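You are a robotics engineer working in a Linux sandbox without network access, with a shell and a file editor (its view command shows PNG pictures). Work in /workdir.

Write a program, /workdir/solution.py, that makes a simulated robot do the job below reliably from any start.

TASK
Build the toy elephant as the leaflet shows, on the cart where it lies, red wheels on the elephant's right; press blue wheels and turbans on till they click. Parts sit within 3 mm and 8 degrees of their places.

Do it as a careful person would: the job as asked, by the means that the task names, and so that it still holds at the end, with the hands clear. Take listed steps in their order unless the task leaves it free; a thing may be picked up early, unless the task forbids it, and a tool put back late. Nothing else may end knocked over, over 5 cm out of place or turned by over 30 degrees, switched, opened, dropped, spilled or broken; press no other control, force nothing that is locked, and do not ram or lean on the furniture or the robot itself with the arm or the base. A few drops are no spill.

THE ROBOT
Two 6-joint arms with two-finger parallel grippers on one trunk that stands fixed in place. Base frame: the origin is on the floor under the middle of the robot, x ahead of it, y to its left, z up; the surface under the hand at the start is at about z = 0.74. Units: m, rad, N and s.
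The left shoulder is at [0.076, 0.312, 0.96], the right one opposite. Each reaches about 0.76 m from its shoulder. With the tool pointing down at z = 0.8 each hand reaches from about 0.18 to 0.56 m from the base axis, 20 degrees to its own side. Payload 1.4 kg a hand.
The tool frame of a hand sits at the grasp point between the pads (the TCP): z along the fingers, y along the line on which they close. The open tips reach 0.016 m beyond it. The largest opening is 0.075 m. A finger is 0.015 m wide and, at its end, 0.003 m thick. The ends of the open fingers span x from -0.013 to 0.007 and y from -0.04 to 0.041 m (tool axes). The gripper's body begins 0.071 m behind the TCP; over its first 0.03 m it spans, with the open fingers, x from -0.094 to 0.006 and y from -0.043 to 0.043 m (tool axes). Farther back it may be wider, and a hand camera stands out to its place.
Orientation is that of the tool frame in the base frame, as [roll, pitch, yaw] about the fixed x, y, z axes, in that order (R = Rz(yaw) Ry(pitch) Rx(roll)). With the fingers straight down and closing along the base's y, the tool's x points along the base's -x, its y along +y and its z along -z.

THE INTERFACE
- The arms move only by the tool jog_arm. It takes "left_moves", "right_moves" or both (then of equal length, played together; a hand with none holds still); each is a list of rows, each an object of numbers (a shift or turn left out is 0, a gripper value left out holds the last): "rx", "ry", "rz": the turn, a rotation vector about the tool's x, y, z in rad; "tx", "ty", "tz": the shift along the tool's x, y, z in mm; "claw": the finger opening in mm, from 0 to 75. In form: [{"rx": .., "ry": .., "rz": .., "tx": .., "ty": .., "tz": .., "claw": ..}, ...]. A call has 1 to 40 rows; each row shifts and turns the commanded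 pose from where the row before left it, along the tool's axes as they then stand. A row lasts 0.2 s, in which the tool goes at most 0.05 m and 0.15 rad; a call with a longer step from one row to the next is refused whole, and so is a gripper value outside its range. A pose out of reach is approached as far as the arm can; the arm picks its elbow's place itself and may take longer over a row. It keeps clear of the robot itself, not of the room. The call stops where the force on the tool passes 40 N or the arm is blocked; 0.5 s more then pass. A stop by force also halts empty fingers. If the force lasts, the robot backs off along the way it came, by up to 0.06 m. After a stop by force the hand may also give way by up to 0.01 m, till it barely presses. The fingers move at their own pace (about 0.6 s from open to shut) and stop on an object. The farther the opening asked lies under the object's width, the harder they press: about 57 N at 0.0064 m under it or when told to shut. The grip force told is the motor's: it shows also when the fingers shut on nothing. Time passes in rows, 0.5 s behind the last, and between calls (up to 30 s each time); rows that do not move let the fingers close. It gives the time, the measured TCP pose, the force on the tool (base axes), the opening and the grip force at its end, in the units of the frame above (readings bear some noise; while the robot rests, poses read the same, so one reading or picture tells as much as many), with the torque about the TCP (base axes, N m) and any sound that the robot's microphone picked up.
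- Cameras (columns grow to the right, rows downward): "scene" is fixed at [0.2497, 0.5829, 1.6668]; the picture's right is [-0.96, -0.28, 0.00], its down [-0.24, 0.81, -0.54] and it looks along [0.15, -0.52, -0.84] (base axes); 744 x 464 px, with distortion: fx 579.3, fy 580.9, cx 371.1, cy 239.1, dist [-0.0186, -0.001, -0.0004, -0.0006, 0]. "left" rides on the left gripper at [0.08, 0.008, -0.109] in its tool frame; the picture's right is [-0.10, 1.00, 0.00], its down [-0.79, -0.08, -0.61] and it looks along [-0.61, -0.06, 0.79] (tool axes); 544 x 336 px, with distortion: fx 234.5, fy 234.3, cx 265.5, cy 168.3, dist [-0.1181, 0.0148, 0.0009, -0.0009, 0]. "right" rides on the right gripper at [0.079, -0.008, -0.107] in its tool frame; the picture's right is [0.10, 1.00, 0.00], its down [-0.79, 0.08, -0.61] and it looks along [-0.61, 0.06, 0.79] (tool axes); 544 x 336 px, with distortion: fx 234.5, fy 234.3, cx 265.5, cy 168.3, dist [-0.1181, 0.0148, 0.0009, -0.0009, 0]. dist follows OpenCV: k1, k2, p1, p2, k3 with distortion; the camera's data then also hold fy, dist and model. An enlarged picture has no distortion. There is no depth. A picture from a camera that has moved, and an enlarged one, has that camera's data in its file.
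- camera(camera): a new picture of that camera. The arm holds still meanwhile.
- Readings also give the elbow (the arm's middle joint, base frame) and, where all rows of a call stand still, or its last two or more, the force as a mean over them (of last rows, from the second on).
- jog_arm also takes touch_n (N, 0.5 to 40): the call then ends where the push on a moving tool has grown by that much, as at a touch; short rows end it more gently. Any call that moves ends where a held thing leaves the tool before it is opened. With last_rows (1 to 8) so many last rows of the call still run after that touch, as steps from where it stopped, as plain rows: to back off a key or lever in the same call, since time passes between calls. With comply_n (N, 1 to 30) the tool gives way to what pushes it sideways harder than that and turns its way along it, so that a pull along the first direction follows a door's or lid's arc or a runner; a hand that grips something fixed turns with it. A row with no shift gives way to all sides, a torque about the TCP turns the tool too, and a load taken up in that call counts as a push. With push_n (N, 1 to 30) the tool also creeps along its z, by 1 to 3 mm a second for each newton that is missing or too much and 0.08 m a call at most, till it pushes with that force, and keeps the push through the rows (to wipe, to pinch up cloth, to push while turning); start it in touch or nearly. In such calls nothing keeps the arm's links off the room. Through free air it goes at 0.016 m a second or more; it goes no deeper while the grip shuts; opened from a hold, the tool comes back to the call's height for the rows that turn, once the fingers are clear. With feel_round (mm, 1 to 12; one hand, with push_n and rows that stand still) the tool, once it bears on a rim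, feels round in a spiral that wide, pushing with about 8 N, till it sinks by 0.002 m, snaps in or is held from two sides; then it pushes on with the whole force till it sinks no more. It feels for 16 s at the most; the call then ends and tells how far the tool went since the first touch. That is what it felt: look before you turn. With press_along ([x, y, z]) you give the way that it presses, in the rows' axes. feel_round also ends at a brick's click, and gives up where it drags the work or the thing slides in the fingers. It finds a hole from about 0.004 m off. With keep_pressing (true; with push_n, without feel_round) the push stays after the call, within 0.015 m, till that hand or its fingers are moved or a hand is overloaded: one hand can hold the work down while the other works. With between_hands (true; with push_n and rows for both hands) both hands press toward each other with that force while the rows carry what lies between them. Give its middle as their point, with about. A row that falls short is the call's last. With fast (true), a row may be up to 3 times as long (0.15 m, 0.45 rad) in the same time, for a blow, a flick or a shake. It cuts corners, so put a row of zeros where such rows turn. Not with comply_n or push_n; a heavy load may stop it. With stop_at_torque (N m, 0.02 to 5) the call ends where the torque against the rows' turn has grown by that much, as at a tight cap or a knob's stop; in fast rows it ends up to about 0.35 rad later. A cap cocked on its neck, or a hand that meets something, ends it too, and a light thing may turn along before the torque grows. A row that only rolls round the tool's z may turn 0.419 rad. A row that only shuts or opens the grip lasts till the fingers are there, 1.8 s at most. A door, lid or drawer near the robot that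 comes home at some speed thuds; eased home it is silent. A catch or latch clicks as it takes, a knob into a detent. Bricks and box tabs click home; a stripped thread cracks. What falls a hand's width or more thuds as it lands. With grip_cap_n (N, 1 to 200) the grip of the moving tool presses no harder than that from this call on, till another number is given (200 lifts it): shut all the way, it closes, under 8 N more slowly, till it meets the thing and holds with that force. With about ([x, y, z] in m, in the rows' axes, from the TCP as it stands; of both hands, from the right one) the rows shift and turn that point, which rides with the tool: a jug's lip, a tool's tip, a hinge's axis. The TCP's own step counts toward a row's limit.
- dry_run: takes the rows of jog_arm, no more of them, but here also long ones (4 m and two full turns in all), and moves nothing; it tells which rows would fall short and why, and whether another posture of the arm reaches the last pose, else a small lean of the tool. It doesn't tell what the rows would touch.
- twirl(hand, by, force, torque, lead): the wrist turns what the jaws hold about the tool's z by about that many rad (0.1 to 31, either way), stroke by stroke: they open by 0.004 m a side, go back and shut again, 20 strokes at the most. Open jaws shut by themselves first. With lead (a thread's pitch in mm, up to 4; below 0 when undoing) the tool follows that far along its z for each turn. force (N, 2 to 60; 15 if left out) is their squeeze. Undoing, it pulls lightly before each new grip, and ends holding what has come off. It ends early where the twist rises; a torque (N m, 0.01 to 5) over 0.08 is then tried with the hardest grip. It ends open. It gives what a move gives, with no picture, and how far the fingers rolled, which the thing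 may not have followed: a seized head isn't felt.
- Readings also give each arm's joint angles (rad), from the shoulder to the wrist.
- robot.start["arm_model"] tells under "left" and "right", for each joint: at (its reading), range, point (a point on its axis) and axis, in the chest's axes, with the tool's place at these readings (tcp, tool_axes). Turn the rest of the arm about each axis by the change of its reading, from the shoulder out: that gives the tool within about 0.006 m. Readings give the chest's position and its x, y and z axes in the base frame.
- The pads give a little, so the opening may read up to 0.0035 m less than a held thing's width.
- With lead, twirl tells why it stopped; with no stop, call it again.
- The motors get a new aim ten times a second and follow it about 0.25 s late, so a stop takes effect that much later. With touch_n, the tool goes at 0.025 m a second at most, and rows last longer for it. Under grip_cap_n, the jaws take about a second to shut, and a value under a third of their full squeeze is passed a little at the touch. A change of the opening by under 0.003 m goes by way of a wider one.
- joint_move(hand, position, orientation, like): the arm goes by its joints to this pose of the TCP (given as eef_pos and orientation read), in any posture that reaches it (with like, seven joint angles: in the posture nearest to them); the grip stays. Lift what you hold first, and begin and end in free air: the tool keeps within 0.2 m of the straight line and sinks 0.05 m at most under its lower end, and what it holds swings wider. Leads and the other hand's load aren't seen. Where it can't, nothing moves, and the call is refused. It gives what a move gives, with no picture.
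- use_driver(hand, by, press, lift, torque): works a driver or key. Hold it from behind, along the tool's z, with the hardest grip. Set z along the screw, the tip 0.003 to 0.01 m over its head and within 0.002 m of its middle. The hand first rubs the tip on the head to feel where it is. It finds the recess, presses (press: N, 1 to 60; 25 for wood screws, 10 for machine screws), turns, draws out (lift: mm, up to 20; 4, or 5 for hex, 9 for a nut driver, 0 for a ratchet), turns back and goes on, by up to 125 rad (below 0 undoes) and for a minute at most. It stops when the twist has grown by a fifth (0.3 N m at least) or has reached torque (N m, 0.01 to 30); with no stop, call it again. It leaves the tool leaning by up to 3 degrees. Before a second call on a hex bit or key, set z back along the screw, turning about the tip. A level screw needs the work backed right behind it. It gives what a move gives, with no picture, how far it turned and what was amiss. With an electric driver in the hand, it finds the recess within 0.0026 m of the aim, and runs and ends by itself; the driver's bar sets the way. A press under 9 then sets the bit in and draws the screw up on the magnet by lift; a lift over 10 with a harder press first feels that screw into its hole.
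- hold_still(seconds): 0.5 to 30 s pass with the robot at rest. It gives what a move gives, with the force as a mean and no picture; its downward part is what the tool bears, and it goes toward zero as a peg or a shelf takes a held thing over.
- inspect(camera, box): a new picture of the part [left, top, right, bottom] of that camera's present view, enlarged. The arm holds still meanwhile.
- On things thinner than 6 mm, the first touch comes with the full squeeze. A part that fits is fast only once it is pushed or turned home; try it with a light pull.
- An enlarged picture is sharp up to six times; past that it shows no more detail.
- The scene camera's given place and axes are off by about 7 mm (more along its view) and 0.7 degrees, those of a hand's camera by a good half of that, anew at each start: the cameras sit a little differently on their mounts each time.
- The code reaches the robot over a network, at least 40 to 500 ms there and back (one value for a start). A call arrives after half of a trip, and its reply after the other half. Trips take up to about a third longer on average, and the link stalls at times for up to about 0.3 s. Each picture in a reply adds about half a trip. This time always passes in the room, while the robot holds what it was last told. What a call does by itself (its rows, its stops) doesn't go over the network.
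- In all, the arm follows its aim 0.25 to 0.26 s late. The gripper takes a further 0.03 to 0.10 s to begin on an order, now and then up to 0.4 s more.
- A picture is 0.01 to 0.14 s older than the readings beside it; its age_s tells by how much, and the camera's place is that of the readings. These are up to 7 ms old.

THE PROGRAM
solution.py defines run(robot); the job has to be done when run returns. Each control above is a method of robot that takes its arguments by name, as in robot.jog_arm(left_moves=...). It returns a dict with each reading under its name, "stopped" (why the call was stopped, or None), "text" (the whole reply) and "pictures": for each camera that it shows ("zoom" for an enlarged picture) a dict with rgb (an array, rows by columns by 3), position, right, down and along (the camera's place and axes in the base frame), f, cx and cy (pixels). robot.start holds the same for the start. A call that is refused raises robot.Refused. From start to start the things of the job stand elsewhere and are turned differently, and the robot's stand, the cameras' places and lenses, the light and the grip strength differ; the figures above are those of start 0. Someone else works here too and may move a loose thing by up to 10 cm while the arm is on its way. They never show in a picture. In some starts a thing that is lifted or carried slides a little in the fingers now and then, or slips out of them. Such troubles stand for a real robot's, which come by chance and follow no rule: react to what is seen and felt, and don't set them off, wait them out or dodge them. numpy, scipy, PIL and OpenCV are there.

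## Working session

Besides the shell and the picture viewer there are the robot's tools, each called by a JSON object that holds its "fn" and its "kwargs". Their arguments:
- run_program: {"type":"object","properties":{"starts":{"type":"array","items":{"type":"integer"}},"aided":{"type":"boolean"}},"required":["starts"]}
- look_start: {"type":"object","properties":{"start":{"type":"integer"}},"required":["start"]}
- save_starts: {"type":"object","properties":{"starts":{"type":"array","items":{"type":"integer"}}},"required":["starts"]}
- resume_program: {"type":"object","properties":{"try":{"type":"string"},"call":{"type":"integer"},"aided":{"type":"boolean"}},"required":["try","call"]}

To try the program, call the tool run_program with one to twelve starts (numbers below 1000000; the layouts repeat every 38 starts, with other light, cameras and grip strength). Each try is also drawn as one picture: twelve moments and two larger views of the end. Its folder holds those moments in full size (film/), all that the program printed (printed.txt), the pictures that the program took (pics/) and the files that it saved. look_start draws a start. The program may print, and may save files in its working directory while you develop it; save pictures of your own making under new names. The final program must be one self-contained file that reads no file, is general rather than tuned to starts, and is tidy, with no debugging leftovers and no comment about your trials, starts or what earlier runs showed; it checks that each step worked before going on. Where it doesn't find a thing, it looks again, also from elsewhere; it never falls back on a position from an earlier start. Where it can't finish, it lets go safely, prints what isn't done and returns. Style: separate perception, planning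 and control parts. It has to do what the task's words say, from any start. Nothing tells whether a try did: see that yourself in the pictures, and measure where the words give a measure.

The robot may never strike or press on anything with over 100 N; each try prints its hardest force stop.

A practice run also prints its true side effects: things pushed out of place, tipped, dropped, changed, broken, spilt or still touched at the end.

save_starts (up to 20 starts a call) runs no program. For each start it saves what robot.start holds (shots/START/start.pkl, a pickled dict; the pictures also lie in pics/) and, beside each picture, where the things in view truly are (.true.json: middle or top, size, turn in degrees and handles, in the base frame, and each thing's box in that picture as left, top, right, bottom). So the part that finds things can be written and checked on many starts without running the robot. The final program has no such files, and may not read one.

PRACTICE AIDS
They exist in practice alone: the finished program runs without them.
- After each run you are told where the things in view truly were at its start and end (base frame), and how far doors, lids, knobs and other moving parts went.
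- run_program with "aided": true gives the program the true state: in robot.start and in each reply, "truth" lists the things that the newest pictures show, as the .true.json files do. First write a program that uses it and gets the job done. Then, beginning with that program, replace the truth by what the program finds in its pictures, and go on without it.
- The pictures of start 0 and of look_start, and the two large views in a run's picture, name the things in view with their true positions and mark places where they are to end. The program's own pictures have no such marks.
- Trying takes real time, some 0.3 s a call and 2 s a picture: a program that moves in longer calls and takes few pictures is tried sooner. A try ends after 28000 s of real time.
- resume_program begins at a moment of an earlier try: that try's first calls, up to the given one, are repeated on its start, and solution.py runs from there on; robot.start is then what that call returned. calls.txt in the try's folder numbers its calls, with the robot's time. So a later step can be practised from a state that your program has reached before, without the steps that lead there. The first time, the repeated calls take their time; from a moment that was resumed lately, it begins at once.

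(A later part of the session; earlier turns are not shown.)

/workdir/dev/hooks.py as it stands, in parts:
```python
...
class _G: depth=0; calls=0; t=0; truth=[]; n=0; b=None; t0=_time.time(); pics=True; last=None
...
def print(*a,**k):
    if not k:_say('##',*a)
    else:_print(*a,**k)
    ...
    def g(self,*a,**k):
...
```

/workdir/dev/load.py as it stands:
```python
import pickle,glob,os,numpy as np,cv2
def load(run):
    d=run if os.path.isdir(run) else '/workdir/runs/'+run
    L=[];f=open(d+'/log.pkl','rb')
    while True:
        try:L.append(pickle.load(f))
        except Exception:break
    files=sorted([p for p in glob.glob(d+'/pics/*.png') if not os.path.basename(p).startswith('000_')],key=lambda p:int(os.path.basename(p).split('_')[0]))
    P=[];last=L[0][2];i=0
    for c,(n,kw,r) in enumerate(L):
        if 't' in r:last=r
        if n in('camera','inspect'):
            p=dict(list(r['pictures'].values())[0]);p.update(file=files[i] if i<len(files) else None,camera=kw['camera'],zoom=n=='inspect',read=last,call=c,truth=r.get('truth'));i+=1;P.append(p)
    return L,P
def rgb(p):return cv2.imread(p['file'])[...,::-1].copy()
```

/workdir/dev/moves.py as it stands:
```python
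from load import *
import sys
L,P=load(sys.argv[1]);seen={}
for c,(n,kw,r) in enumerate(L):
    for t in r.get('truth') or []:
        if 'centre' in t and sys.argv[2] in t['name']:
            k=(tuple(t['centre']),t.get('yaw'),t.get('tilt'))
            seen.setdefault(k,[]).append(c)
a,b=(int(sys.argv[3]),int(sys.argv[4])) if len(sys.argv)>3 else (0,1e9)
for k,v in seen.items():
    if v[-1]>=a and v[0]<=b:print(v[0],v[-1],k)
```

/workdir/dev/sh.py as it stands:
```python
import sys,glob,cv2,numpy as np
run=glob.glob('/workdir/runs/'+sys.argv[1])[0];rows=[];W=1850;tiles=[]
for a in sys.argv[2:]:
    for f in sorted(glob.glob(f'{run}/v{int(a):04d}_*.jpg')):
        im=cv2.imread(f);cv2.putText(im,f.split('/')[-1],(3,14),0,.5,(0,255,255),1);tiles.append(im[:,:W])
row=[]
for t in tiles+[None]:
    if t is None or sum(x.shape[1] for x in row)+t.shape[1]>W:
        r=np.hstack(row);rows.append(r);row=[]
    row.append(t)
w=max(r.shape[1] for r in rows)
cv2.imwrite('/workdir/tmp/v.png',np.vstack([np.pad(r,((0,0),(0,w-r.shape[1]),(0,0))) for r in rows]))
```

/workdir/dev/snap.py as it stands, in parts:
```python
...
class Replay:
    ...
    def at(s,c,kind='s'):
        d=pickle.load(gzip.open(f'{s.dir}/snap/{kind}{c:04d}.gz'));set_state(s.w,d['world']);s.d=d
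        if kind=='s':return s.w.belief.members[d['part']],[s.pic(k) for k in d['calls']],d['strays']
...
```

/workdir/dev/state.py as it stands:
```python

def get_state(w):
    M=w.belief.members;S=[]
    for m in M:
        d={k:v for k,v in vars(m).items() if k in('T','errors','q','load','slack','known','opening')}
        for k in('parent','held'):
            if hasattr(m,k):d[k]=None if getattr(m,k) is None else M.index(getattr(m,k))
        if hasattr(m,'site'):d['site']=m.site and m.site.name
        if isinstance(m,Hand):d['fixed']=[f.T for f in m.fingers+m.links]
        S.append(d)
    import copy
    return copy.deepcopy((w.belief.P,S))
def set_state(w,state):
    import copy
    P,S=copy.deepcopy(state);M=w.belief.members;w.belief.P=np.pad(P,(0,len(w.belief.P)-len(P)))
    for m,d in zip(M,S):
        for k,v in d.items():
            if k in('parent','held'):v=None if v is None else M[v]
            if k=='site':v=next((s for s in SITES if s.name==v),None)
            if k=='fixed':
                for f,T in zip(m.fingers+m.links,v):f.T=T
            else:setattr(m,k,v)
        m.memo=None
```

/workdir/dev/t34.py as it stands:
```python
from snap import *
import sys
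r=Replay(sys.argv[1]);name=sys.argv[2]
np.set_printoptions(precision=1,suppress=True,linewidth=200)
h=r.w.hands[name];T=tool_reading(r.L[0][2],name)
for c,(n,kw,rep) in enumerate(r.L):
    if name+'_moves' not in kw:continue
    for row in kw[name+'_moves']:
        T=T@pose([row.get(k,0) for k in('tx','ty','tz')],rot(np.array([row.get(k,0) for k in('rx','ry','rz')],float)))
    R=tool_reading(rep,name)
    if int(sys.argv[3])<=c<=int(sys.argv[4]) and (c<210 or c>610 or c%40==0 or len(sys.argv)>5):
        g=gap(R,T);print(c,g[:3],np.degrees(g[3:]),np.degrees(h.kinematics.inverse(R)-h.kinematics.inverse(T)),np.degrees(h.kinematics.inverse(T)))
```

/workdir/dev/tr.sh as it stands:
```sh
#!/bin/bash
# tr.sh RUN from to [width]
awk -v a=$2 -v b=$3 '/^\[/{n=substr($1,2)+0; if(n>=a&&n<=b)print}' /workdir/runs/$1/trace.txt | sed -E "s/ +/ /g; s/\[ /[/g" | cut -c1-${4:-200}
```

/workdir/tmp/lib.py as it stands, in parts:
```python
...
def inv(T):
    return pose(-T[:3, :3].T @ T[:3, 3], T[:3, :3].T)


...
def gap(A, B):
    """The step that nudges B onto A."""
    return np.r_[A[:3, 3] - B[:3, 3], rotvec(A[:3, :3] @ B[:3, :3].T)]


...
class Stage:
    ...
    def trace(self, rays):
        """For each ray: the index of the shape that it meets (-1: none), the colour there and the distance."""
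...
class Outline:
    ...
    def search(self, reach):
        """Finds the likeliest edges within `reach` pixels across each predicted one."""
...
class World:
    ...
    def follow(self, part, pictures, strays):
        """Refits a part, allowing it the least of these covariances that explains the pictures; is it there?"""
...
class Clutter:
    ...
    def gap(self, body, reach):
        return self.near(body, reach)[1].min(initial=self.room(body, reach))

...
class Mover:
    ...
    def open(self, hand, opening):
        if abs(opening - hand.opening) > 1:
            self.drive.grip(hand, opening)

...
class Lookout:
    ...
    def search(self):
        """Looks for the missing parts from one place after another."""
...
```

```bash
cd /workdir && dev/tr.sh 023_start11 790 842 190 | grep -v "inspect"; ls runs/023_start11/v08[2-6]*; cd dev; sed -i 's/rot(np.array(\[row.get(k,0) for k in(.rx.,.ry.,.rz.)\],float))/rot(np.radians(np.degrees([row.get(k,0) for k in("rx","ry","rz")]).round(2)))/' t34.py; python t34.py 023_start11 left 800 918 all | tail -50
```

```text
[796] follow -> guard True l0.90x80 / l0.90x77 err[-7.2 -1.8 0.3] sd[0.24, 0.21, 0.49] inhand[-0.2 -0.1 27.8][-0.004, 0.003, -1.0] w16.3
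[796] bring <guard 1.1 to rear guard>
[800] follow -> guard True l0.67x79 s0.69x29 / l0.67x78 s0.69x29 err[-6.5 -3.9 -0. ] sd[0.14, 0.18, 0.2] inhand[-0.3 -0. 28. ][-0.006, 0.002, -1.0] w16.3
[800] insert <left c0.8 z[-0.0, 0.0, -1.0] x[-0.3 -1. -0. ] at[537.6 77.6 811.4] o36> rear guard
[801] view -> right True [-248.6 -91.3 83.9]
[803] settle -> None 19.2 d=21.0 lat[1.3 1. -0. ] F[-8. 2.7 -1.3]
[805] settle -> None 14.2 d=11.9 lat[-0.4 0.4 0. ] F[-2.5 1.5 -0.2]
[808] follow -> guard True l0.64x77 r0.65x76 s0.50x29 / l0.66x78 r0.68x75 s0.46x32 err[-7. -4.2 -0.1] sd[0.14, 0.16, 0.16] inhand[-0.5 0.1 28.1][-0.005, 0.0, -1.0] w16.3
[810] settle -> None 14.2 d=14.4 lat[-0.2 -0.4 -0. ] F[7.4 -2.6 -0.5]
[813] follow -> guard True l0.64x76 r0.58x76 s0.40x33 / l0.63x81 r0.62x77 s0.36x32 err[-6.9 -4. -0.2] sd[0.14, 0.16, 0.15] inhand[-0.7 0.2 28.2][-0.004, -0.002, -1.0] w16.3
[815] settle -> None 14.2 d=14.2 lat[-0.3 -0.2 0. ] F[-5. 2. 0.2]
[818] follow -> guard True l0.65x76 r0.72x74 s0.57x29 / l0.65x79 r0.71x75 s0.56x29 err[-7.2 -4.6 -0.1] sd[0.14, 0.15, 0.15] inhand[-0.6 0.2 28.1][-0.001, -0.003, -1.0] w16.3
[821] settle -> None 14.2 d=15.1 lat[-0.2 -0.3 0. ] F[-3.2 1.5 0.1]
[824] follow -> guard True l0.64x78 r0.70x75 s0.61x29 / l0.64x79 r0.70x75 s0.62x29 err[-6.9 -4.3 -0.8] sd[0.14, 0.16, 0.15] inhand[-0.6 0.2 28.1][-0.001, -0.004, -1.0] w16.3
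[829] settle -> None 12.7 d=12.3 lat[-0.4 -0.1 0. ] F[3. -2. -0.2]
[831] stir -> None 0.0 d=11.1 lat[-0.8 2. 0. ] F[-3.3 1.5 1.7]
[831] feed -> False 0.0 d=11.1 lat[-0.8 2. 0. ] F[-3.3 1.5 1.7]
[833] settle -> None 19.2 d=19.5 lat[1.1 0.5 -0. ] F[2.2 -0.8 0.1]
[834] settle -> None 14.2 d=15.7 lat[0.2 -0.3 -0. ] F[1.5 -1.7 0.5]
[837] follow -> guard True l0.64x80 r0.71x77 s0.58x29 / l0.65x79 r0.71x76 s0.53x29 err[-6.8 -4.8 -0.4] sd[0.14, 0.16, 0.15] inhand[-0.7 0.2 28.1][-0.002, -0.004, -1.0] w16.3
[842] settle -> None 14.2 d=14.0 lat[0.5 -0.2 -0. ] F[2.6 0. -0.1]
runs/023_start11/v0824_guard.jpg
runs/023_start11/v0837_guard.jpg
runs/023_start11/v0845_guard.jpg
runs/023_start11/v0851_guard.jpg
runs/023_start11/v0855_guard.jpg
runs/023_start11/v0869_guard.jpg
838 [0.6 0.7 1.6] [-0.1 -0.2 -0. ] [-0.1 -0.2  0.1 -0.1 -0.  -0.1] [20.5 64.6 40.3 69.2 90.3 97.4]
839 [-0.4  0.9 -1.6] [0.2 0.1 0.2] [-0.  -0.1  0.5 -0.3  0.1  0.2] [20.6 64.3 40.8 69.8 90.2 97.2]
840 [-1.   1.3 -0.7] [0.1 0.1 0.1] [-0.1 -0.5  1.1 -0.5  0.   0. ] [20.6 64.7 40.2 69.9 90.1 97. ]
841 [1.  0.1 2.2] [-0.2 -0.2 -0.2] [-0.1 -0.1 -0.2  0.1 -0.2 -0.3] [20.6 64.8 39.9 70.1 90.3 97.4]
842 [-0.2  0.6 -3.2] [ 0.1  0.4 -0.2] [-0.1  0.8 -0.9  0.6 -0.1 -0.2] [20.6 64.  40.8 69.6 90.3 97.3]
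846 [ 0.1 -0.2  1.7] [-0.1  0.  -0.1] [-0.   0.1 -0.6  0.4 -0.2 -0.2] [20.6 63.9 40.2 69.4 90.6 97.7]
847 [1.4 0.6 2.4] [ 0.1 -0.4  0.3] [-0.  -0.3  0.1 -0.1  0.2  0.3] [20.7 64.9 40.7 69.7 90.3 97.2]
848 [ 0.3  1.2 -0.4] [ 0.2 -0.1  0.1] [-0.1 -0.2  0.4 -0.3  0.2  0. ] [20.7 64.6 40.  70.1 90.1 97.1]
852 [-1.3  1.8 -0.6] [0.1 0.4 0.1] [-0.2 -0.   0.2  0.3 -0.1 -0.1] [20.6 64.6 39.8 69.7 90.3 97.5]
856 [ 1.1 -0.7  0.5] [-0.  -0.2  0.3] [ 0.1  0.1 -0.3 -0.   0.1  0.3] [20.4 64.9 40.6 69.1 90.5 97. ]
857 [-0.3 -0.3 -4.8] [0.3 0.2 0.1] [ 0.1  0.5  0.1 -0.3  0.2  0.2] [20.5 64.1 40.5 69.8 89.9 97. ]
858 [ 1.3 -1.4  1.7] [-0.1 -0.3 -0.2] [ 0.1  0.3 -1.   0.4  0.  -0.1] [20.4 64.8 40.2 69.9 90.2 97.2]
859 [-0.7  0.9 -2.7] [0.2 0.5 0. ] [-0.1  0.6 -0.6  0.5  0.  -0. ] [20.4 64.1 41.  69.4 90.1 97.3]
860 [-1.4 -0.8  6.2] [-0.3 -0.1 -0. ] [ 0.  -1.   0.6  0.2 -0.3  0. ] [20.5 64.6 42.3 68.1 90.3 97.1]
861 [ 4.9 -2.6 12.3] [-1.  -1.3 -0.1] [-0.1 -0.7 -1.2  0.4 -0.5 -0.2] [20.5 65.5 41.7 69.4 90.9 97.1]
862 [-0.7  1.1 -3.5] [0.2 0.4 0. ] [-0.1  0.3  0.1 -0.1  0.  -0.1] [20.5 64.3 39.  71.3 90.1 97.4]
864 [-0.2  0.6  2.5] [-0.3 -0.1  0. ] [-0.1 -0.7  0.8 -0.3 -0.2 -0.1] [20.5 64.9 40.7 69.7 90.3 97.1]
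865 [-1.1  0.3  2.2] [-0.2 -0.1  0. ] [-0.  -0.9  1.4 -0.6 -0.1  0. ] [20.6 65.1 39.6 70.4 90.4 97.5]
866 [0.4 0.3 0.2] [-0.1 -0.3  0.1] [-0.  -0.6  1.2 -1.   0.   0.1] [20.5 65.3 39.4 70.5 90.2 97. ]
870 [0.6 0.6 2.1] [-0.1 -0.5  0. ] [-0.1 -0.9  1.4 -0.9  0.  -0.1] [20.5 66.2 37.3 71.5 90.3 97.5]
871 [1.  1.  2.3] [-0.1 -0.4  0.3] [-0.1 -0.8  1.  -0.7  0.   0.2] [20.6 66.3 37.3 71.9 90.2 97.1]
875 [0.5 1.  1.3] [-0.2 -0.2 -0.2] [-0.1 -0.5  0.7 -0.5 -0.1 -0.4] [20.6 66.7 36.4 72.1 90.4 97.4]
876 [ 0.6  1.3 -2.3] [ 0.1  0.1 -0.1] [-0.1  0.3 -0.1 -0.1  0.  -0.2] [20.7 65.9 37.1 72.2 90.3 97.7]
880 [1.7 0.9 3. ] [-0.2 -0.3  0.2] [-0.2 -0.  -0.6  0.3 -0.1  0. ] [20.8 66.3 35.9 72.  90.9 97.6]
881 [2.1 1.1 2.9] [ 0.1 -0.5 -0. ] [-0.1 -0.1 -0.4  0.1  0.3 -0.1] [20.9 66.5 37.  72.3 90.3 97.5]
885 [-1.   1.5  0.3] [-0.2  0.3 -0.2] [-0.2 -0.3  0.4  0.  -0.3 -0.4] [20.8 66.5 37.  71.5 91.  97.9]
886 [1.8 0.8 2.7] [-0.1 -0.4  0. ] [-0.1 -0.2 -0.2 -0.   0.1 -0.1] [21.  67.  36.3 72.2 90.9 97.8]
887 [ 1.3  0.9 -2.1] [ 0.4 -0.   0.1] [-0.   0.7 -0.9  0.3  0.4  0.1] [20.9 66.1 37.2 71.8 90.5 97.6]
888 [ 1.6  0.5 -2.3] [ 0.4 -0.1  0.1] [ 0.   0.8 -1.1  0.4  0.4  0.1] [20.8 65.9 37.4 71.8 90.5 97.6]
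889 [ 2.   1.9 -1.9] [0.2 0.1 0.3] [-0.2  1.  -1.5  0.7  0.1  0.1] [20.8 65.8 37.6 71.7 90.4 97.6]
890 [-0.1  0.9 -2.3] [0.  0.2 0.4] [-0.1  0.2  0.2 -0.1 -0.   0.3] [21.  65.7 37.8 71.5 90.8 97.5]
891 [2.  0.1 9.7] [-0.2 -0.6  0.2] [-0.1 -0.7 -0.8  0.8  0.   0.2] [20.9 66.7 38.9 70.4 90.6 97.3]
892 [ 5.4 -3.8 14.9] [-1.5 -1.9  0. ] [-0.1 -1.8  0.4 -0.9 -0.7 -0. ] [20.9 67.5 38.2 71.9 91.3 97.4]
893 [ 0.3 -0.  -0.3] [-0.1 -0.2 -0. ] [-0.  -0.4  0.9 -0.7 -0.  -0. ] [20.7 66.9 35.3 73.7 90.8 97.7]
894 [-1.   0.6 -3.1] [ 0.2 -0.   0.2] [ 0.1 -0.6  1.9 -1.2  0.2  0.2] [20.7 66.7 35.  73.9 90.6 97.5]
895 [-1.3  0.9 -1.3] [ 0.2 -0.1  0.2] [ 0.  -1.1  2.4 -1.3  0.3  0.2] [20.6 67.1 34.5 74.2 90.5 97.4]
896 [ 0.3 -0.1  2.6] [ 0.1 -0.6  0.2] [ 0.1 -1.1  1.6 -1.   0.3  0.2] [20.6 67.2 34.  74.4 90.6 97.4]
897 [0.  0.8 2.1] [ 0.1 -0.1  0.2] [-0.  -0.3  0.2  0.1  0.2  0.1] [20.6 67.3 35.8 72.8 90.4 97.3]
898 [-1.6  0.7 -2.8] [0.  0.5 0.1] [-0.   0.   0.6 -0.1 -0.1  0.1] [20.7 66.3 35.9 72.7 90.7 97.5]
902 [-1.1 -0.  -1.4] [0.1 0.2 0. ] [ 0.1 -0.2  0.7 -0.3  0.   0.1] [20.6 66.7 35.4 72.2 90.9 97.5]
903 [0.9 0.1 2.2] [ 0.1 -0.4  0. ] [ 0.  -0.3  0.  -0.   0.2  0. ] [20.6 66.5 35.9 72.8 90.5 97.5]
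904 [-0.1  0.1  0.9] [ 0.  -0.1 -0. ] [ 0.  -0.2  0.3 -0.1  0.  -0. ] [20.6 66.9 36.2 72.3 90.7 97.6]
908 [ 1.  -0.5  3.7] [-0.3 -0.3 -0.2] [-0.  -0.  -0.7  0.4 -0.2 -0.2] [20.7 66.4 35.2 72.3 91.1 97.8]
909 [ 2.4 -0.3  4.2] [-0.3 -0.7 -0.1] [-0.1 -0.3 -0.2 -0.2 -0.  -0.2] [20.8 67.2 36.4 72.3 90.9 97.8]
910 [ 0.  -0.1 -2.9] [ 0.   0.2 -0.2] [-0.   0.6 -0.6  0.2 -0.1 -0.2] [20.8 66.3 36.2 72.9 91.  97.8]
914 [-2.3  2.1 -4.1] [0.3 0.9 0.1] [-0.1  0.4  0.   0.5 -0.  -0. ] [21.1 66.2 35.4 72.3 91.7 98.2]
915 [1.8 2.2 2.5] [ 0.1 -0.2  0.4] [-0.2 -0.1 -0.5  0.3  0.2  0.1] [21.1 66.8 35.8 72.5 91.2 97.7]
916 [ 1.2  3.1 -1.2] [-0.1  0.2  0.4] [-0.4  0.2 -0.2  0.1 -0.2  0. ] [21.3 66.6 36.  72.5 91.5 98. ]
917 [2.  1.2 4.1] [-0.1 -0.3  0.3] [-0.2  0.1 -1.2  0.8 -0.   0.1] [21.4 66.5 35.4 72.8 91.6 97.8]
918 [-1.6  2.  -3.9] [0.2 0.3 0.1] [-0.1 -0.4  1.7 -0.9  0.1  0. ] [21.2 66.7 34.2 73.7 91.5 97.9]
```

```bash
cd /workdir && python dev/sh.py 023_start11 808 824 913; cd dev; python moves.py 023_start11 guard 800 920 | head -40;python moves.py 023_start11 cart 700 920
```

```text
0 1008 ((0.392, -0.277, 0.762), -56.0, 0)
799 800 ((0.541, 0.084, 0.824), -144.0, 0)
801 801 ((0.542, 0.084, 0.824), -144.0, 0)
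802 802 ((0.544, 0.083, 0.824), -143.0, 1)
803 803 ((0.543, 0.083, 0.826), -143.0, 1)
804 804 ((0.542, 0.083, 0.817), -143.0, 0)
805 808 ((0.541, 0.083, 0.816), -144.0, 0)
809 809 ((0.544, 0.08, 0.819), -144.0, 0)
810 813 ((0.541, 0.081, 0.818), -144.0, 0)
814 814 ((0.546, 0.079, 0.823), -144.0, 1)
815 818 ((0.543, 0.08, 0.819), -144.0, 0)
819 819 ((0.542, 0.08, 0.816), -144.0, 0)
820 820 ((0.544, 0.079, 0.82), -144.0, 1)
821 824 ((0.542, 0.079, 0.82), -144.0, 0)
825 825 ((0.544, 0.079, 0.816), -144.0, 1)
826 826 ((0.543, 0.079, 0.82), -144.0, 1)
827 827 ((0.543, 0.079, 0.818), -144.0, 0)
828 828 ((0.543, 0.079, 0.817), -144.0, 0)
829 830 ((0.541, 0.08, 0.816), -144.0, 0)
831 869 ((0.542, 0.081, 0.816), -145.0, 0)
832 832 ((0.54, 0.082, 0.816), -145.0, 1)
833 833 ((0.542, 0.081, 0.823), -145.0, 0)
834 837 ((0.542, 0.08, 0.82), -145.0, 0)
838 838 ((0.546, 0.08, 0.819), -145.0, 1)
839 840 ((0.541, 0.081, 0.817), -145.0, 0)
841 841 ((0.543, 0.08, 0.82), -145.0, 0)
842 845 ((0.542, 0.08, 0.818), -145.0, 0)
846 846 ((0.547, 0.079, 0.826), -145.0, 2)
848 851 ((0.543, 0.08, 0.819), -145.0, 0)
852 852 ((0.544, 0.079, 0.82), -145.0, 1)
853 854 ((0.545, 0.079, 0.821), -145.0, 1)
855 855 ((0.546, 0.079, 0.823), -145.0, 1)
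856 856 ((0.544, 0.08, 0.814), -145.0, 1)
857 857 ((0.543, 0.08, 0.817), -145.0, 0)
858 858 ((0.543, 0.08, 0.818), -145.0, 0)
859 860 ((0.541, 0.08, 0.816), -145.0, 0)
862 863 ((0.541, 0.081, 0.822), -145.0, 0)
864 864 ((0.54, 0.081, 0.816), -145.0, 0)
865 865 ((0.542, 0.081, 0.819), -145.0, 0)
870 870 ((0.545, 0.08, 0.82), -145.0, 1)
204 1070 ((0.432, 0.08, 0.776), 180.0, 0)
225 1042 ((0.764, 0.04, 0.873), -90.0, 0)
891 892 ((0.432, 0.08, 0.777), 180.0, 0)
```

View /workdir/tmp/v.png

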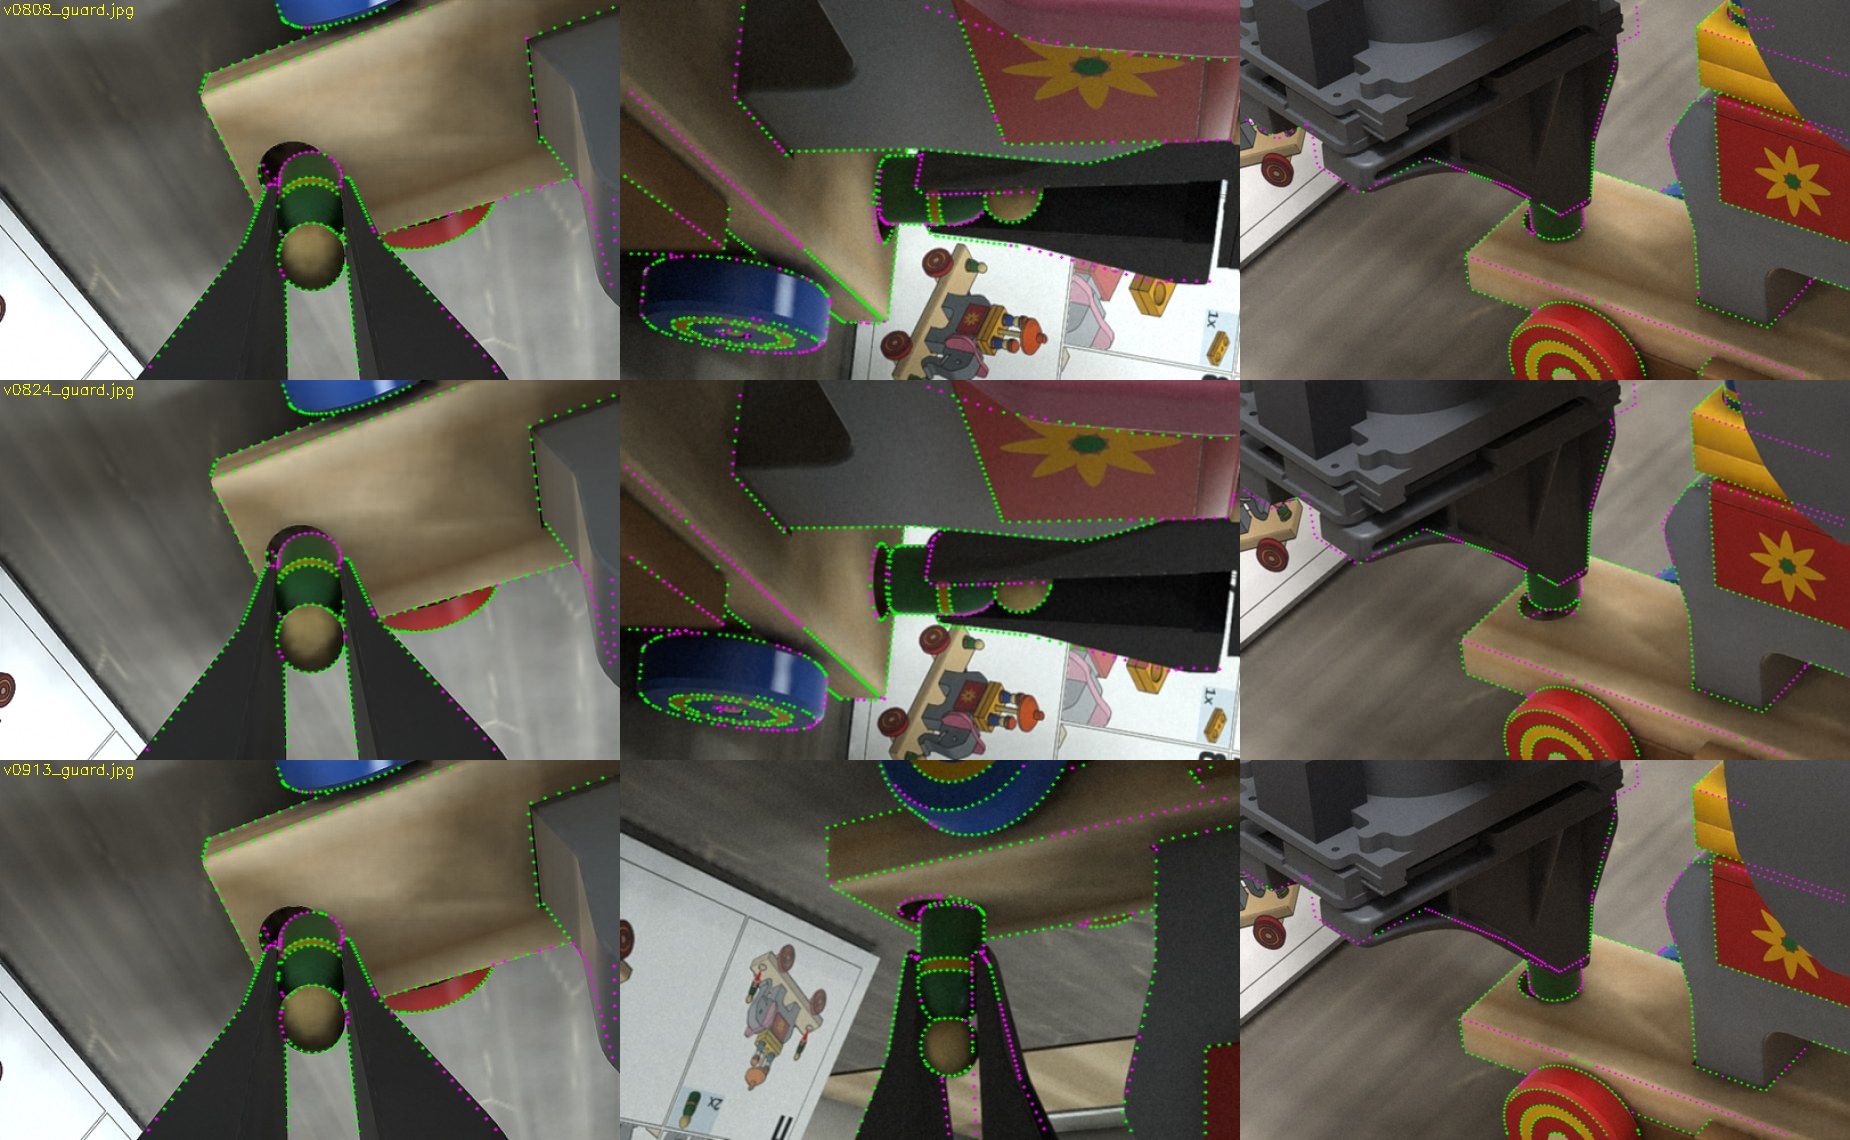

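```bash
cd /workdir/dev && cat > t40.py <<'E'
import glob,re,collections
C=collections.Counter()
for f in sorted(glob.glob('/workdir/runs/*/trace.txt')):
    last=None;n=0
    for l in open(f):
        if ' insert <' in l:ins=l.strip()[:130]
        m=re.search(r'settle -> None ([\d.]+)',l)
        if m:
            if m[1]==last:n+=1
            else:
                C[n]+=1
                if n>2:print(f.split('/')[-2],n,l.split()[0],re.sub(' +',' ',ins))
                n=1
            last=m[1]
print(C)
E
python t40.py; cat > t41.py <<'E'
from snap import *
np.set_printoptions(precision=2,suppress=True,linewidth=220)
r=Replay(sys.argv[1]);h=r.w.hands[sys.argv[2]];w=r.w
for c in r.calls:
    if not int(sys.argv[3])<=c<=int(sys.argv[4]):continue
    p,pics,st=r.at(c);l=h.linkage
    if not any(q.mount is h.camera for q in pics):continue
    play=np.arange(l.slots.stop-6,l.slots.stop);l.errors[18:]=0;w.belief.P[play]=0;w.belief.P[:,play]=0;w.belief.P[play,play]=(4*l.SPREAD[18:])**2
    a=inv(w.cart.pose)@h.pose;w.follow(p,pics,st[:1]);g=gap(inv(w.cart.pose)@h.pose,a)
    print(c,g[:3].round(1),np.degrees(l.errors[18:]),'load',l.load[3:],'sense',np.sign(-l.slack),np.degrees(l.q).round(0))
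E
python t41.py 023_start11 left 560 920
```

```text
022_start0 4 [773] [752] insert <left c0.2 z[0.28, -0.16, -0.95] x[-0.8 0.5 -0.3] at[542.1 82. 815.8] o36> rear guard
022_start17 4 [616] [594] insert <left c0.4 z[0.62, 0.17, -0.76] x[-0.7 -0.2 -0.6] at[547.8 76.2 951.3] o39> rear turban
022_start17 3 [921] [886] insert <left c1.5 z[0.38, -0.67, -0.64] x[-0.3 0.6 -0.8] at[638.6 85.3 812. ] o28> rear guard
022_start17 4 [1020] [992] insert <right c1.6 z[0.44, 0.74, -0.5] x[-0.3 -0.4 -0.9] at[637.6 70.9 812.1] o28> rear guard
022_start2 3 [336] [316] insert <right c0.4 z[-0.01, 0.36, -0.93] x[-0. -0.9 -0.4] at[377.9 41.3 878.4] o25> ears
022_start2 4 [947] [924] insert <left c0.1 z[-0.04, -0.16, -0.99] x[-0.3 -1. 0.2] at[541.9 81.8 817.4] o36> rear guard
022_start2 4 [969] [924] insert <left c0.1 z[-0.04, -0.16, -0.99] x[-0.3 -1. 0.2] at[541.9 81.8 817.4] o36> rear guard
022_start5 3 [926] [904] insert <left c0.4 z[0.0, -0.49, -0.87] x[-0. 0.9 -0.5] at[550.4 40.4 813.7] o36> rear guard
023_start1 3 [592] [580] insert <left c0.4 z[0.02, -0.64, -0.76] x[ 0. 0.8 -0.6] at[507. 137.4 950.8] o39> front turban
023_start11 4 [829] [800] insert <left c0.8 z[-0.0, 0.0, -1.0] x[-0.3 -1. -0. ] at[537.6 77.6 811.4] o36> rear guard
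023_start11 4 [859] [800] insert <left c0.8 z[-0.0, 0.0, -1.0] x[-0.3 -1. -0. ] at[537.6 77.6 811.4] o36> rear guard
023_start11 4 [890] [800] insert <left c0.8 z[-0.0, 0.0, -1.0] x[-0.3 -1. -0. ] at[537.6 77.6 811.4] o36> rear guard
023_start11 3 [977] [976] insert <left c0.8 z[0.12, -0.47, -0.87] x[-0.2 0.8 -0.5] at[535.1 80.2 812.2] o36> rear guard
023_start6 3 [161] [151] insert <right c1.0 z[-0.01, 0.65, -0.76] x[ 0. -0.8 -0.7] at[358.3 27.9 772.3] o65> front blue wheel <left c0.5 z[-0.0, -0
023_start7 3 [512] [492] insert <right c1.1 z[0.3, 0.17, -0.94] x[-0.8 -0.5 -0.3] at[503.4 -22.6 923.5] o50> front rider
023_start7 3 [599] [581] insert <right c0.2 z[0.49, 0.0, -0.87] x[-0.9 0. -0.5] at[500.8 -20.7 954. ] o39> front turban
023_start8 3 [259] [245] insert <right c0.8 z[-0.0, 0.57, -0.82] x[-0. -0.8 -0.6] at[461.6 79.5 775.1] o65> rear blue wheel <left c0.5 z[0.0, -0.53
Counter({1: 950, 2: 58, 0: 20, 3: 9, 4: 8})
563 [ 0.4  0.2 -0.4] [-0.05  0.04  0.02 -0.06  0.    0.07] load [ 0.39 -0.17 -0.  ] sense [-1.  1.  0.  1.  1. -1.] [ 32.  35.  58.  72. 108.  63.]
575 [-0.1 -0.1 -0.3] [ 0.02  0.02  0.1  -0.13 -0.02  0.18] load [0.14 0.53 0.  ] sense [ 1.  1.  0. -1. -1.  1.] [-10.  17. 131.  24.  16. 100.]
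588 [-0.2 -0.  -0.3] [ 0.01  0.1  -0.05  0.22 -0.02 -0.1 ] load [0.14 0.53 0.  ] sense [ 1.  1.  0. -1. -1.  1.] [-10.  17. 131.  24.  16. 100.]
594 [-0.1 -0.4 -0.4] [ 0.07  0.11  0.01 -0.1  -0.06 -0.01] load [0.14 0.53 0.  ] sense [ 1.  1.  0. -1. -1.  1.] [-10.  17. 131.  24.  16. 100.]
598 [-0.1 -0.  -0.1] [ 0.    0.02  0.03 -0.02 -0.04  0.03] load [ 0.14  0.53 -0.  ] sense [ 1.  1.  0. -1. -1.  1.] [-10.  18. 131.  24.  16. 100.]
603 [-0.2 -0.5 -0.3] [ 0.08  0.07  0.02  0.04 -0.03  0.09] load [ 0.15  0.53 -0.  ] sense [ 1.  1.  0. -1. -1.  1.] [-10.  17. 131.  24.  16. 101.]
606 [-0.3 -0.5 -0.2] [ 0.09  0.04  0.04 -0.06 -0.05  0.01] load [0.14 0.53 0.  ] sense [ 1.  1.  0. -1. -1.  1.] [-10.  18. 131.  24.  16. 100.]
610 [-0.4 -0.2 -0. ] [ 0.02 -0.01  0.07  0.02 -0.05 -0.04] load [0.14 0.53 0.  ] sense [ 1.  1.  0. -1. -1.  1.] [-10.  18. 131.  25.  16. 100.]
618 [-0.3 -0.1  0.1] [ 0.01 -0.02  0.03  0.13 -0.02  0.03] load [0.14 0.53 0.  ] sense [ 1.  1.  0. -1. -1.  1.] [-10.  18. 131.  25.  16. 100.]
625 [-0.   0.6  0.1] [-0.05 -0.15  0.21 -0.17  0.04 -0.02] load [0.41 0.29 0.  ] sense [ 1.  1.  0. -1. -1. -1.] [ 8. 43. 73. 47. 57. -1.]
628 [0.4 1.  0.3] [-0.13 -0.06  0.03  0.09  0.02 -0.09] load [ 0.04 -0.25  0.  ] sense [ 1.  1.  0. -1.  1.  1.] [ 55.  27.  96.  56. 117. 103.]
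629 [1.1 1.1 0.1] [-0.29 -0.03  0.01 -0.03 -0.1  -0.24] load [ 0.04 -0.25  0.  ] sense [ 1.  1.  0. -1.  1.  1.] [ 55.  27.  96.  56. 117. 103.]
631 [0.2 0.8 0.3] [-0.1  -0.09  0.08  0.03 -0.01 -0.06] load [ 0.04 -0.25  0.  ] sense [ 1.  1.  0. -1.  1.  1.] [ 55.  27.  96.  56. 117. 103.]
633 [0.1 0.9 0.3] [-0.09 -0.07  0.05  0.07  0.01 -0.08] load [ 0.04 -0.25  0.  ] sense [ 1.  1.  0. -1.  1.  1.] [ 55.  27.  96.  56. 117. 103.]
636 [0.4 0.7 0.4] [-0.16 -0.04 -0.06  0.12 -0.09 -0.04] load [ 0.04 -0.25  0.  ] sense [ 1.  1.  0. -1.  1.  1.] [ 55.  27.  96.  56. 117. 103.]
639 [-0.1  0.4  0.5] [-0.01 -0.04 -0.05  0.17  0.02  0.03] load [ 0.04 -0.25  0.  ] sense [ 1.  1.  0. -1.  1.  1.] [ 55.  27.  96.  56. 117. 103.]
668 [-0.5  0.7  0.9] [ 0.09 -0.11  0.09  0.32  0.18  0.25] load [-0.05 -0.52  0.  ] sense [1. 1. 0. 1. 1. 1.] [ 80.  22. 114.  47. 159. -36.]
672 [-0.4  0.6  0.6] [ 0.08 -0.08  0.09  0.23  0.15  0.16] load [-0.05 -0.52 -0.  ] sense [1. 1. 0. 1. 1. 1.] [ 80.  22. 114.  47. 159. -36.]
687 [-0.7  0.9  0.5] [ 0.11 -0.11  0.2   0.23  0.17  0.37] load [-0.05 -0.52 -0.  ] sense [1. 1. 0. 1. 1. 1.] [ 80.  22. 114.  47. 159. -35.]
692 [-0.3 -0.1  0.8] [-0.   -0.14  0.02 -0.05 -0.11 -0.01] load [ 0.71 -0.15  0.  ] sense [-1. -1.  0.  1. -1.  1.] [ 39.  11.  73.  68. 108.  43.]
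703 [-0.1  1.1  0.4] [-0.14 -0.18  0.22 -0.11 -0.03 -0.06] load [0.42 0.29 0.  ] sense [ 1.  1.  0. -1. -1. -1.] [ 7. 43. 74. 46. 57. -1.]
706 [0.3 0.8 0.3] [-0.08 -0.05  0.01  0.11  0.05 -0.  ] load [ 0.05 -0.26  0.  ] sense [ 1.  1.  0. -1.  1.  1.] [ 55.  26.  96.  55. 118. 103.]
707 [0.9 0.9 0.2] [-0.24 -0.05  0.02 -0.01 -0.1  -0.1 ] load [ 0.05 -0.26  0.  ] sense [ 1.  1.  0. -1.  1.  1.] [ 55.  26.  96.  55. 118. 103.]
709 [0.1 0.7 0.3] [-0.06 -0.09  0.05  0.07  0.02  0.02] load [ 0.05 -0.26  0.  ] sense [ 1.  1.  0. -1.  1.  1.] [ 55.  26.  96.  55. 118. 103.]
711 [0.1 0.9 0.3] [-0.08 -0.06  0.04  0.1  -0.   -0.05] load [ 0.05 -0.26  0.  ] sense [ 1.  1.  0. -1.  1.  1.] [ 55.  26.  96.  55. 118. 103.]
714 [0.2 0.6 0.4] [-0.12 -0.03 -0.05  0.16 -0.11  0.02] load [ 0.05 -0.26  0.  ] sense [ 1.  1.  0. -1.  1.  1.] [ 55.  26.  96.  55. 118. 103.]
717 [0.1 0.4 0.5] [-0.11 -0.08 -0.    0.09 -0.12  0.11] load [ 0.05 -0.26  0.  ] sense [ 1.  1.  0. -1.  1.  1.] [ 55.  26.  96.  55. 118. 103.]
724 [ 0.1 -0.5  0.3] [-0.03  0.03 -0.11 -0.   -0.2  -0.06] load [ 0.7  -0.15  0.  ] sense [-1. -1.  0.  1. -1. -1.] [ 40.  11.  73.  69. 107.  44.]
735 [0.5 0.  0.2] [-0.02  0.04 -0.1  -0.02  0.03  0.07] load [0.5  0.15 0.  ] sense [ 1.  1.  0.  1. -1. -1.] [ 30.  26.  61.  74.  73. -57.]
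744 [ 0.4 -0.5  0.5] [ 0.01 -0.01 -0.06 -0.08 -0.05 -0.02] load [0.49 0.15 0.  ] sense [-1.  1.  0. -1.  1. -1.] [ 30.  24.  76.  61.  74. -57.]
749 [ 0.5 -0.6  0.5] [ 0.08  0.18 -0.38  0.16  0.11  0.06] load [ 0.49  0.15 -0.  ] sense [-1.  1.  0.  1.  1. -1.] [ 30.  25.  70.  67.  74. -57.]
752 [ 0.6  0.1 -0. ] [-0.08  0.1  -0.15  0.   -0.06 -0.07] load [ 0.49 -0.13 -0.  ] sense [-1. -1.  0. -1. -1. -1.] [ 33.  28.  65.  69. 104.  47.]
759 [0.6 0.6 0.3] [-0.14 -0.03 -0.02 -0.06 -0.1  -0.1 ] load [ 0.49 -0.13  0.  ] sense [ 1. -1.  0. -1. -1. -1.] [ 33.  27.  68.  66. 105.  47.]
765 [0.2 0.2 0.6] [-0.04 -0.02 -0.09  0.05 -0.02 -0.06] load [ 0.5  -0.13  0.  ] sense [ 1. -1.  0. -1. -1. -1.] [ 33.  27.  67.  66. 104.  47.]
778 [0.3 0.3 0.4] [-0.05 -0.02 -0.05 -0.   -0.   -0.01] load [ 0.5  -0.13 -0.  ] sense [ 1.  1.  0.  1. -1.  1.] [ 33.  29.  56.  76. 104.  47.]
784 [-1.1  0.8 -0.1] [-0.06 -0.13  0.23  0.14 -0.26 -0.1 ] load [ 0.12  0.   -0.  ] sense [-1.  1.  0. -1. -1. -1.] [ 42.  63.  46.  67.  90. -93.]
789 [-0.4  0.9  0. ] [-0.11 -0.07  0.1   0.15 -0.22 -0.12] load [0.13 0.   0.  ] sense [-1.  1.  0. -1.  1. -1.] [ 42.  65.  52.  58.  90. -93.]
796 [-0.6  1.4 -0.7] [-0.16 -0.01  0.14  0.17 -0.26 -0.17] load [ 0.15  0.   -0.  ] sense [-1. -1.  0.  1.  1. -1.] [ 42.  63.  49.  61.  90. -93.]
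800 [-3.5  0.8 -0.7] [ 0.02 -0.    0.18  0.69 -0.1   0.14] load [ 0.12 -0.    0.  ] sense [-1.  1.  0. -1.  1. -1.] [20. 65. 38. 72. 91. 96.]
808 [-3.1  2.1 -0.9] [-0.13  0.03  0.22  0.59 -0.16  0.02] load [ 0.13 -0.    0.  ] sense [ 1.  1.  0.  1.  1. -1.] [20. 64. 42. 69. 90. 97.]
813 [-3.1  1.8 -1.4] [-0.14  0.05  0.26  0.6  -0.24  0.04] load [ 0.13 -0.   -0.  ] sense [ 1. -1.  0.  1.  1.  1.] [21. 65. 40. 70. 90. 97.]
818 [-2.6  0.8 -0.6] [-0.04  0.    0.16  0.49 -0.17  0.02] load [ 0.14 -0.   -0.  ] sense [ 1.  1.  0. -1.  1.  1.] [21. 65. 40. 70. 90. 97.]
824 [-2.6  0.1 -0.8] [ 0.06  0.01  0.17  0.44 -0.1   0.04] load [ 0.14 -0.   -0.  ] sense [-1.  1.  0.  1. -1.  1.] [20. 64. 40. 70. 90. 97.]
837 [-2.4  0.5 -0.7] [-0.06  0.    0.16  0.46 -0.22  0.03] load [ 0.15 -0.    0.  ] sense [ 1. -1.  0. -1.  1.  1.] [21. 64. 41. 70. 90. 97.]
845 [-2.8  0.4 -1.3] [-0.01  0.05  0.21  0.47 -0.2   0.11] load [ 0.14 -0.   -0.  ] sense [ 1.  1.  0. -1.  1.  1.] [21. 65. 40. 70. 90. 97.]
851 [-2.1  0.1 -1.7] [ 0.02  0.08  0.19  0.34 -0.12  0.06] load [ 0.15 -0.    0.  ] sense [ 1.  1.  0.  1.  1. -1.] [21. 64. 40. 70. 90. 97.]
855 [-2.4 -1.3 -0.1] [ 0.14 -0.04  0.1   0.34 -0.24 -0.01] load [ 0.15 -0.    0.  ] sense [1. 1. 0. 1. 1. 1.] [20. 65. 40. 70. 90. 97.]
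869 [-2.6  0.7 -1.3] [0.04 0.06 0.21 0.36 0.05 0.07] load [ 0.14 -0.    0.  ] sense [1. 1. 0. 1. 1. 1.] [20. 65. 41. 70. 90. 97.]
874 [-2.5  0.5 -0.9] [ 0.04  0.    0.21  0.39 -0.02  0.09] load [ 0.13 -0.    0.  ] sense [1. 1. 0. 1. 1. 1.] [20. 66. 38. 71. 90. 97.]
879 [-3.1  0.8 -2.6] [ 0.    0.16  0.31  0.38 -0.13  0.22] load [ 0.13 -0.   -0.  ] sense [1. 1. 0. 1. 1. 1.] [21. 66. 37. 72. 90. 97.]
884 [-2.9  0.2 -1.3] [ 0.03  0.04  0.24  0.45 -0.17  0.17] load [ 0.13 -0.01 -0.  ] sense [ 1.  1.  0. -1.  1.  1.] [21. 66. 37. 72. 91. 97.]
901 [-2.6  0.4 -1.7] [ 0.01  0.07  0.24  0.36 -0.11  0.13] load [ 0.13 -0.01 -0.  ] sense [-1. -1.  0. -1.  1.  1.] [21. 66. 36. 73. 91. 98.]
907 [-2.6  0.7 -1.4] [ 0.01  0.05  0.23  0.42 -0.08  0.14] load [ 0.12 -0.01 -0.  ] sense [-1. -1.  0. -1.  1.  1.] [21. 67. 36. 72. 91. 98.]
913 [-2.4  1.2 -2.9] [-0.07  0.17  0.34  0.27 -0.09  0.15] load [ 0.12 -0.01  0.  ] sense [-1. -1.  0.  1.  1.  1.] [21. 67. 36. 73. 91. 98.]
```

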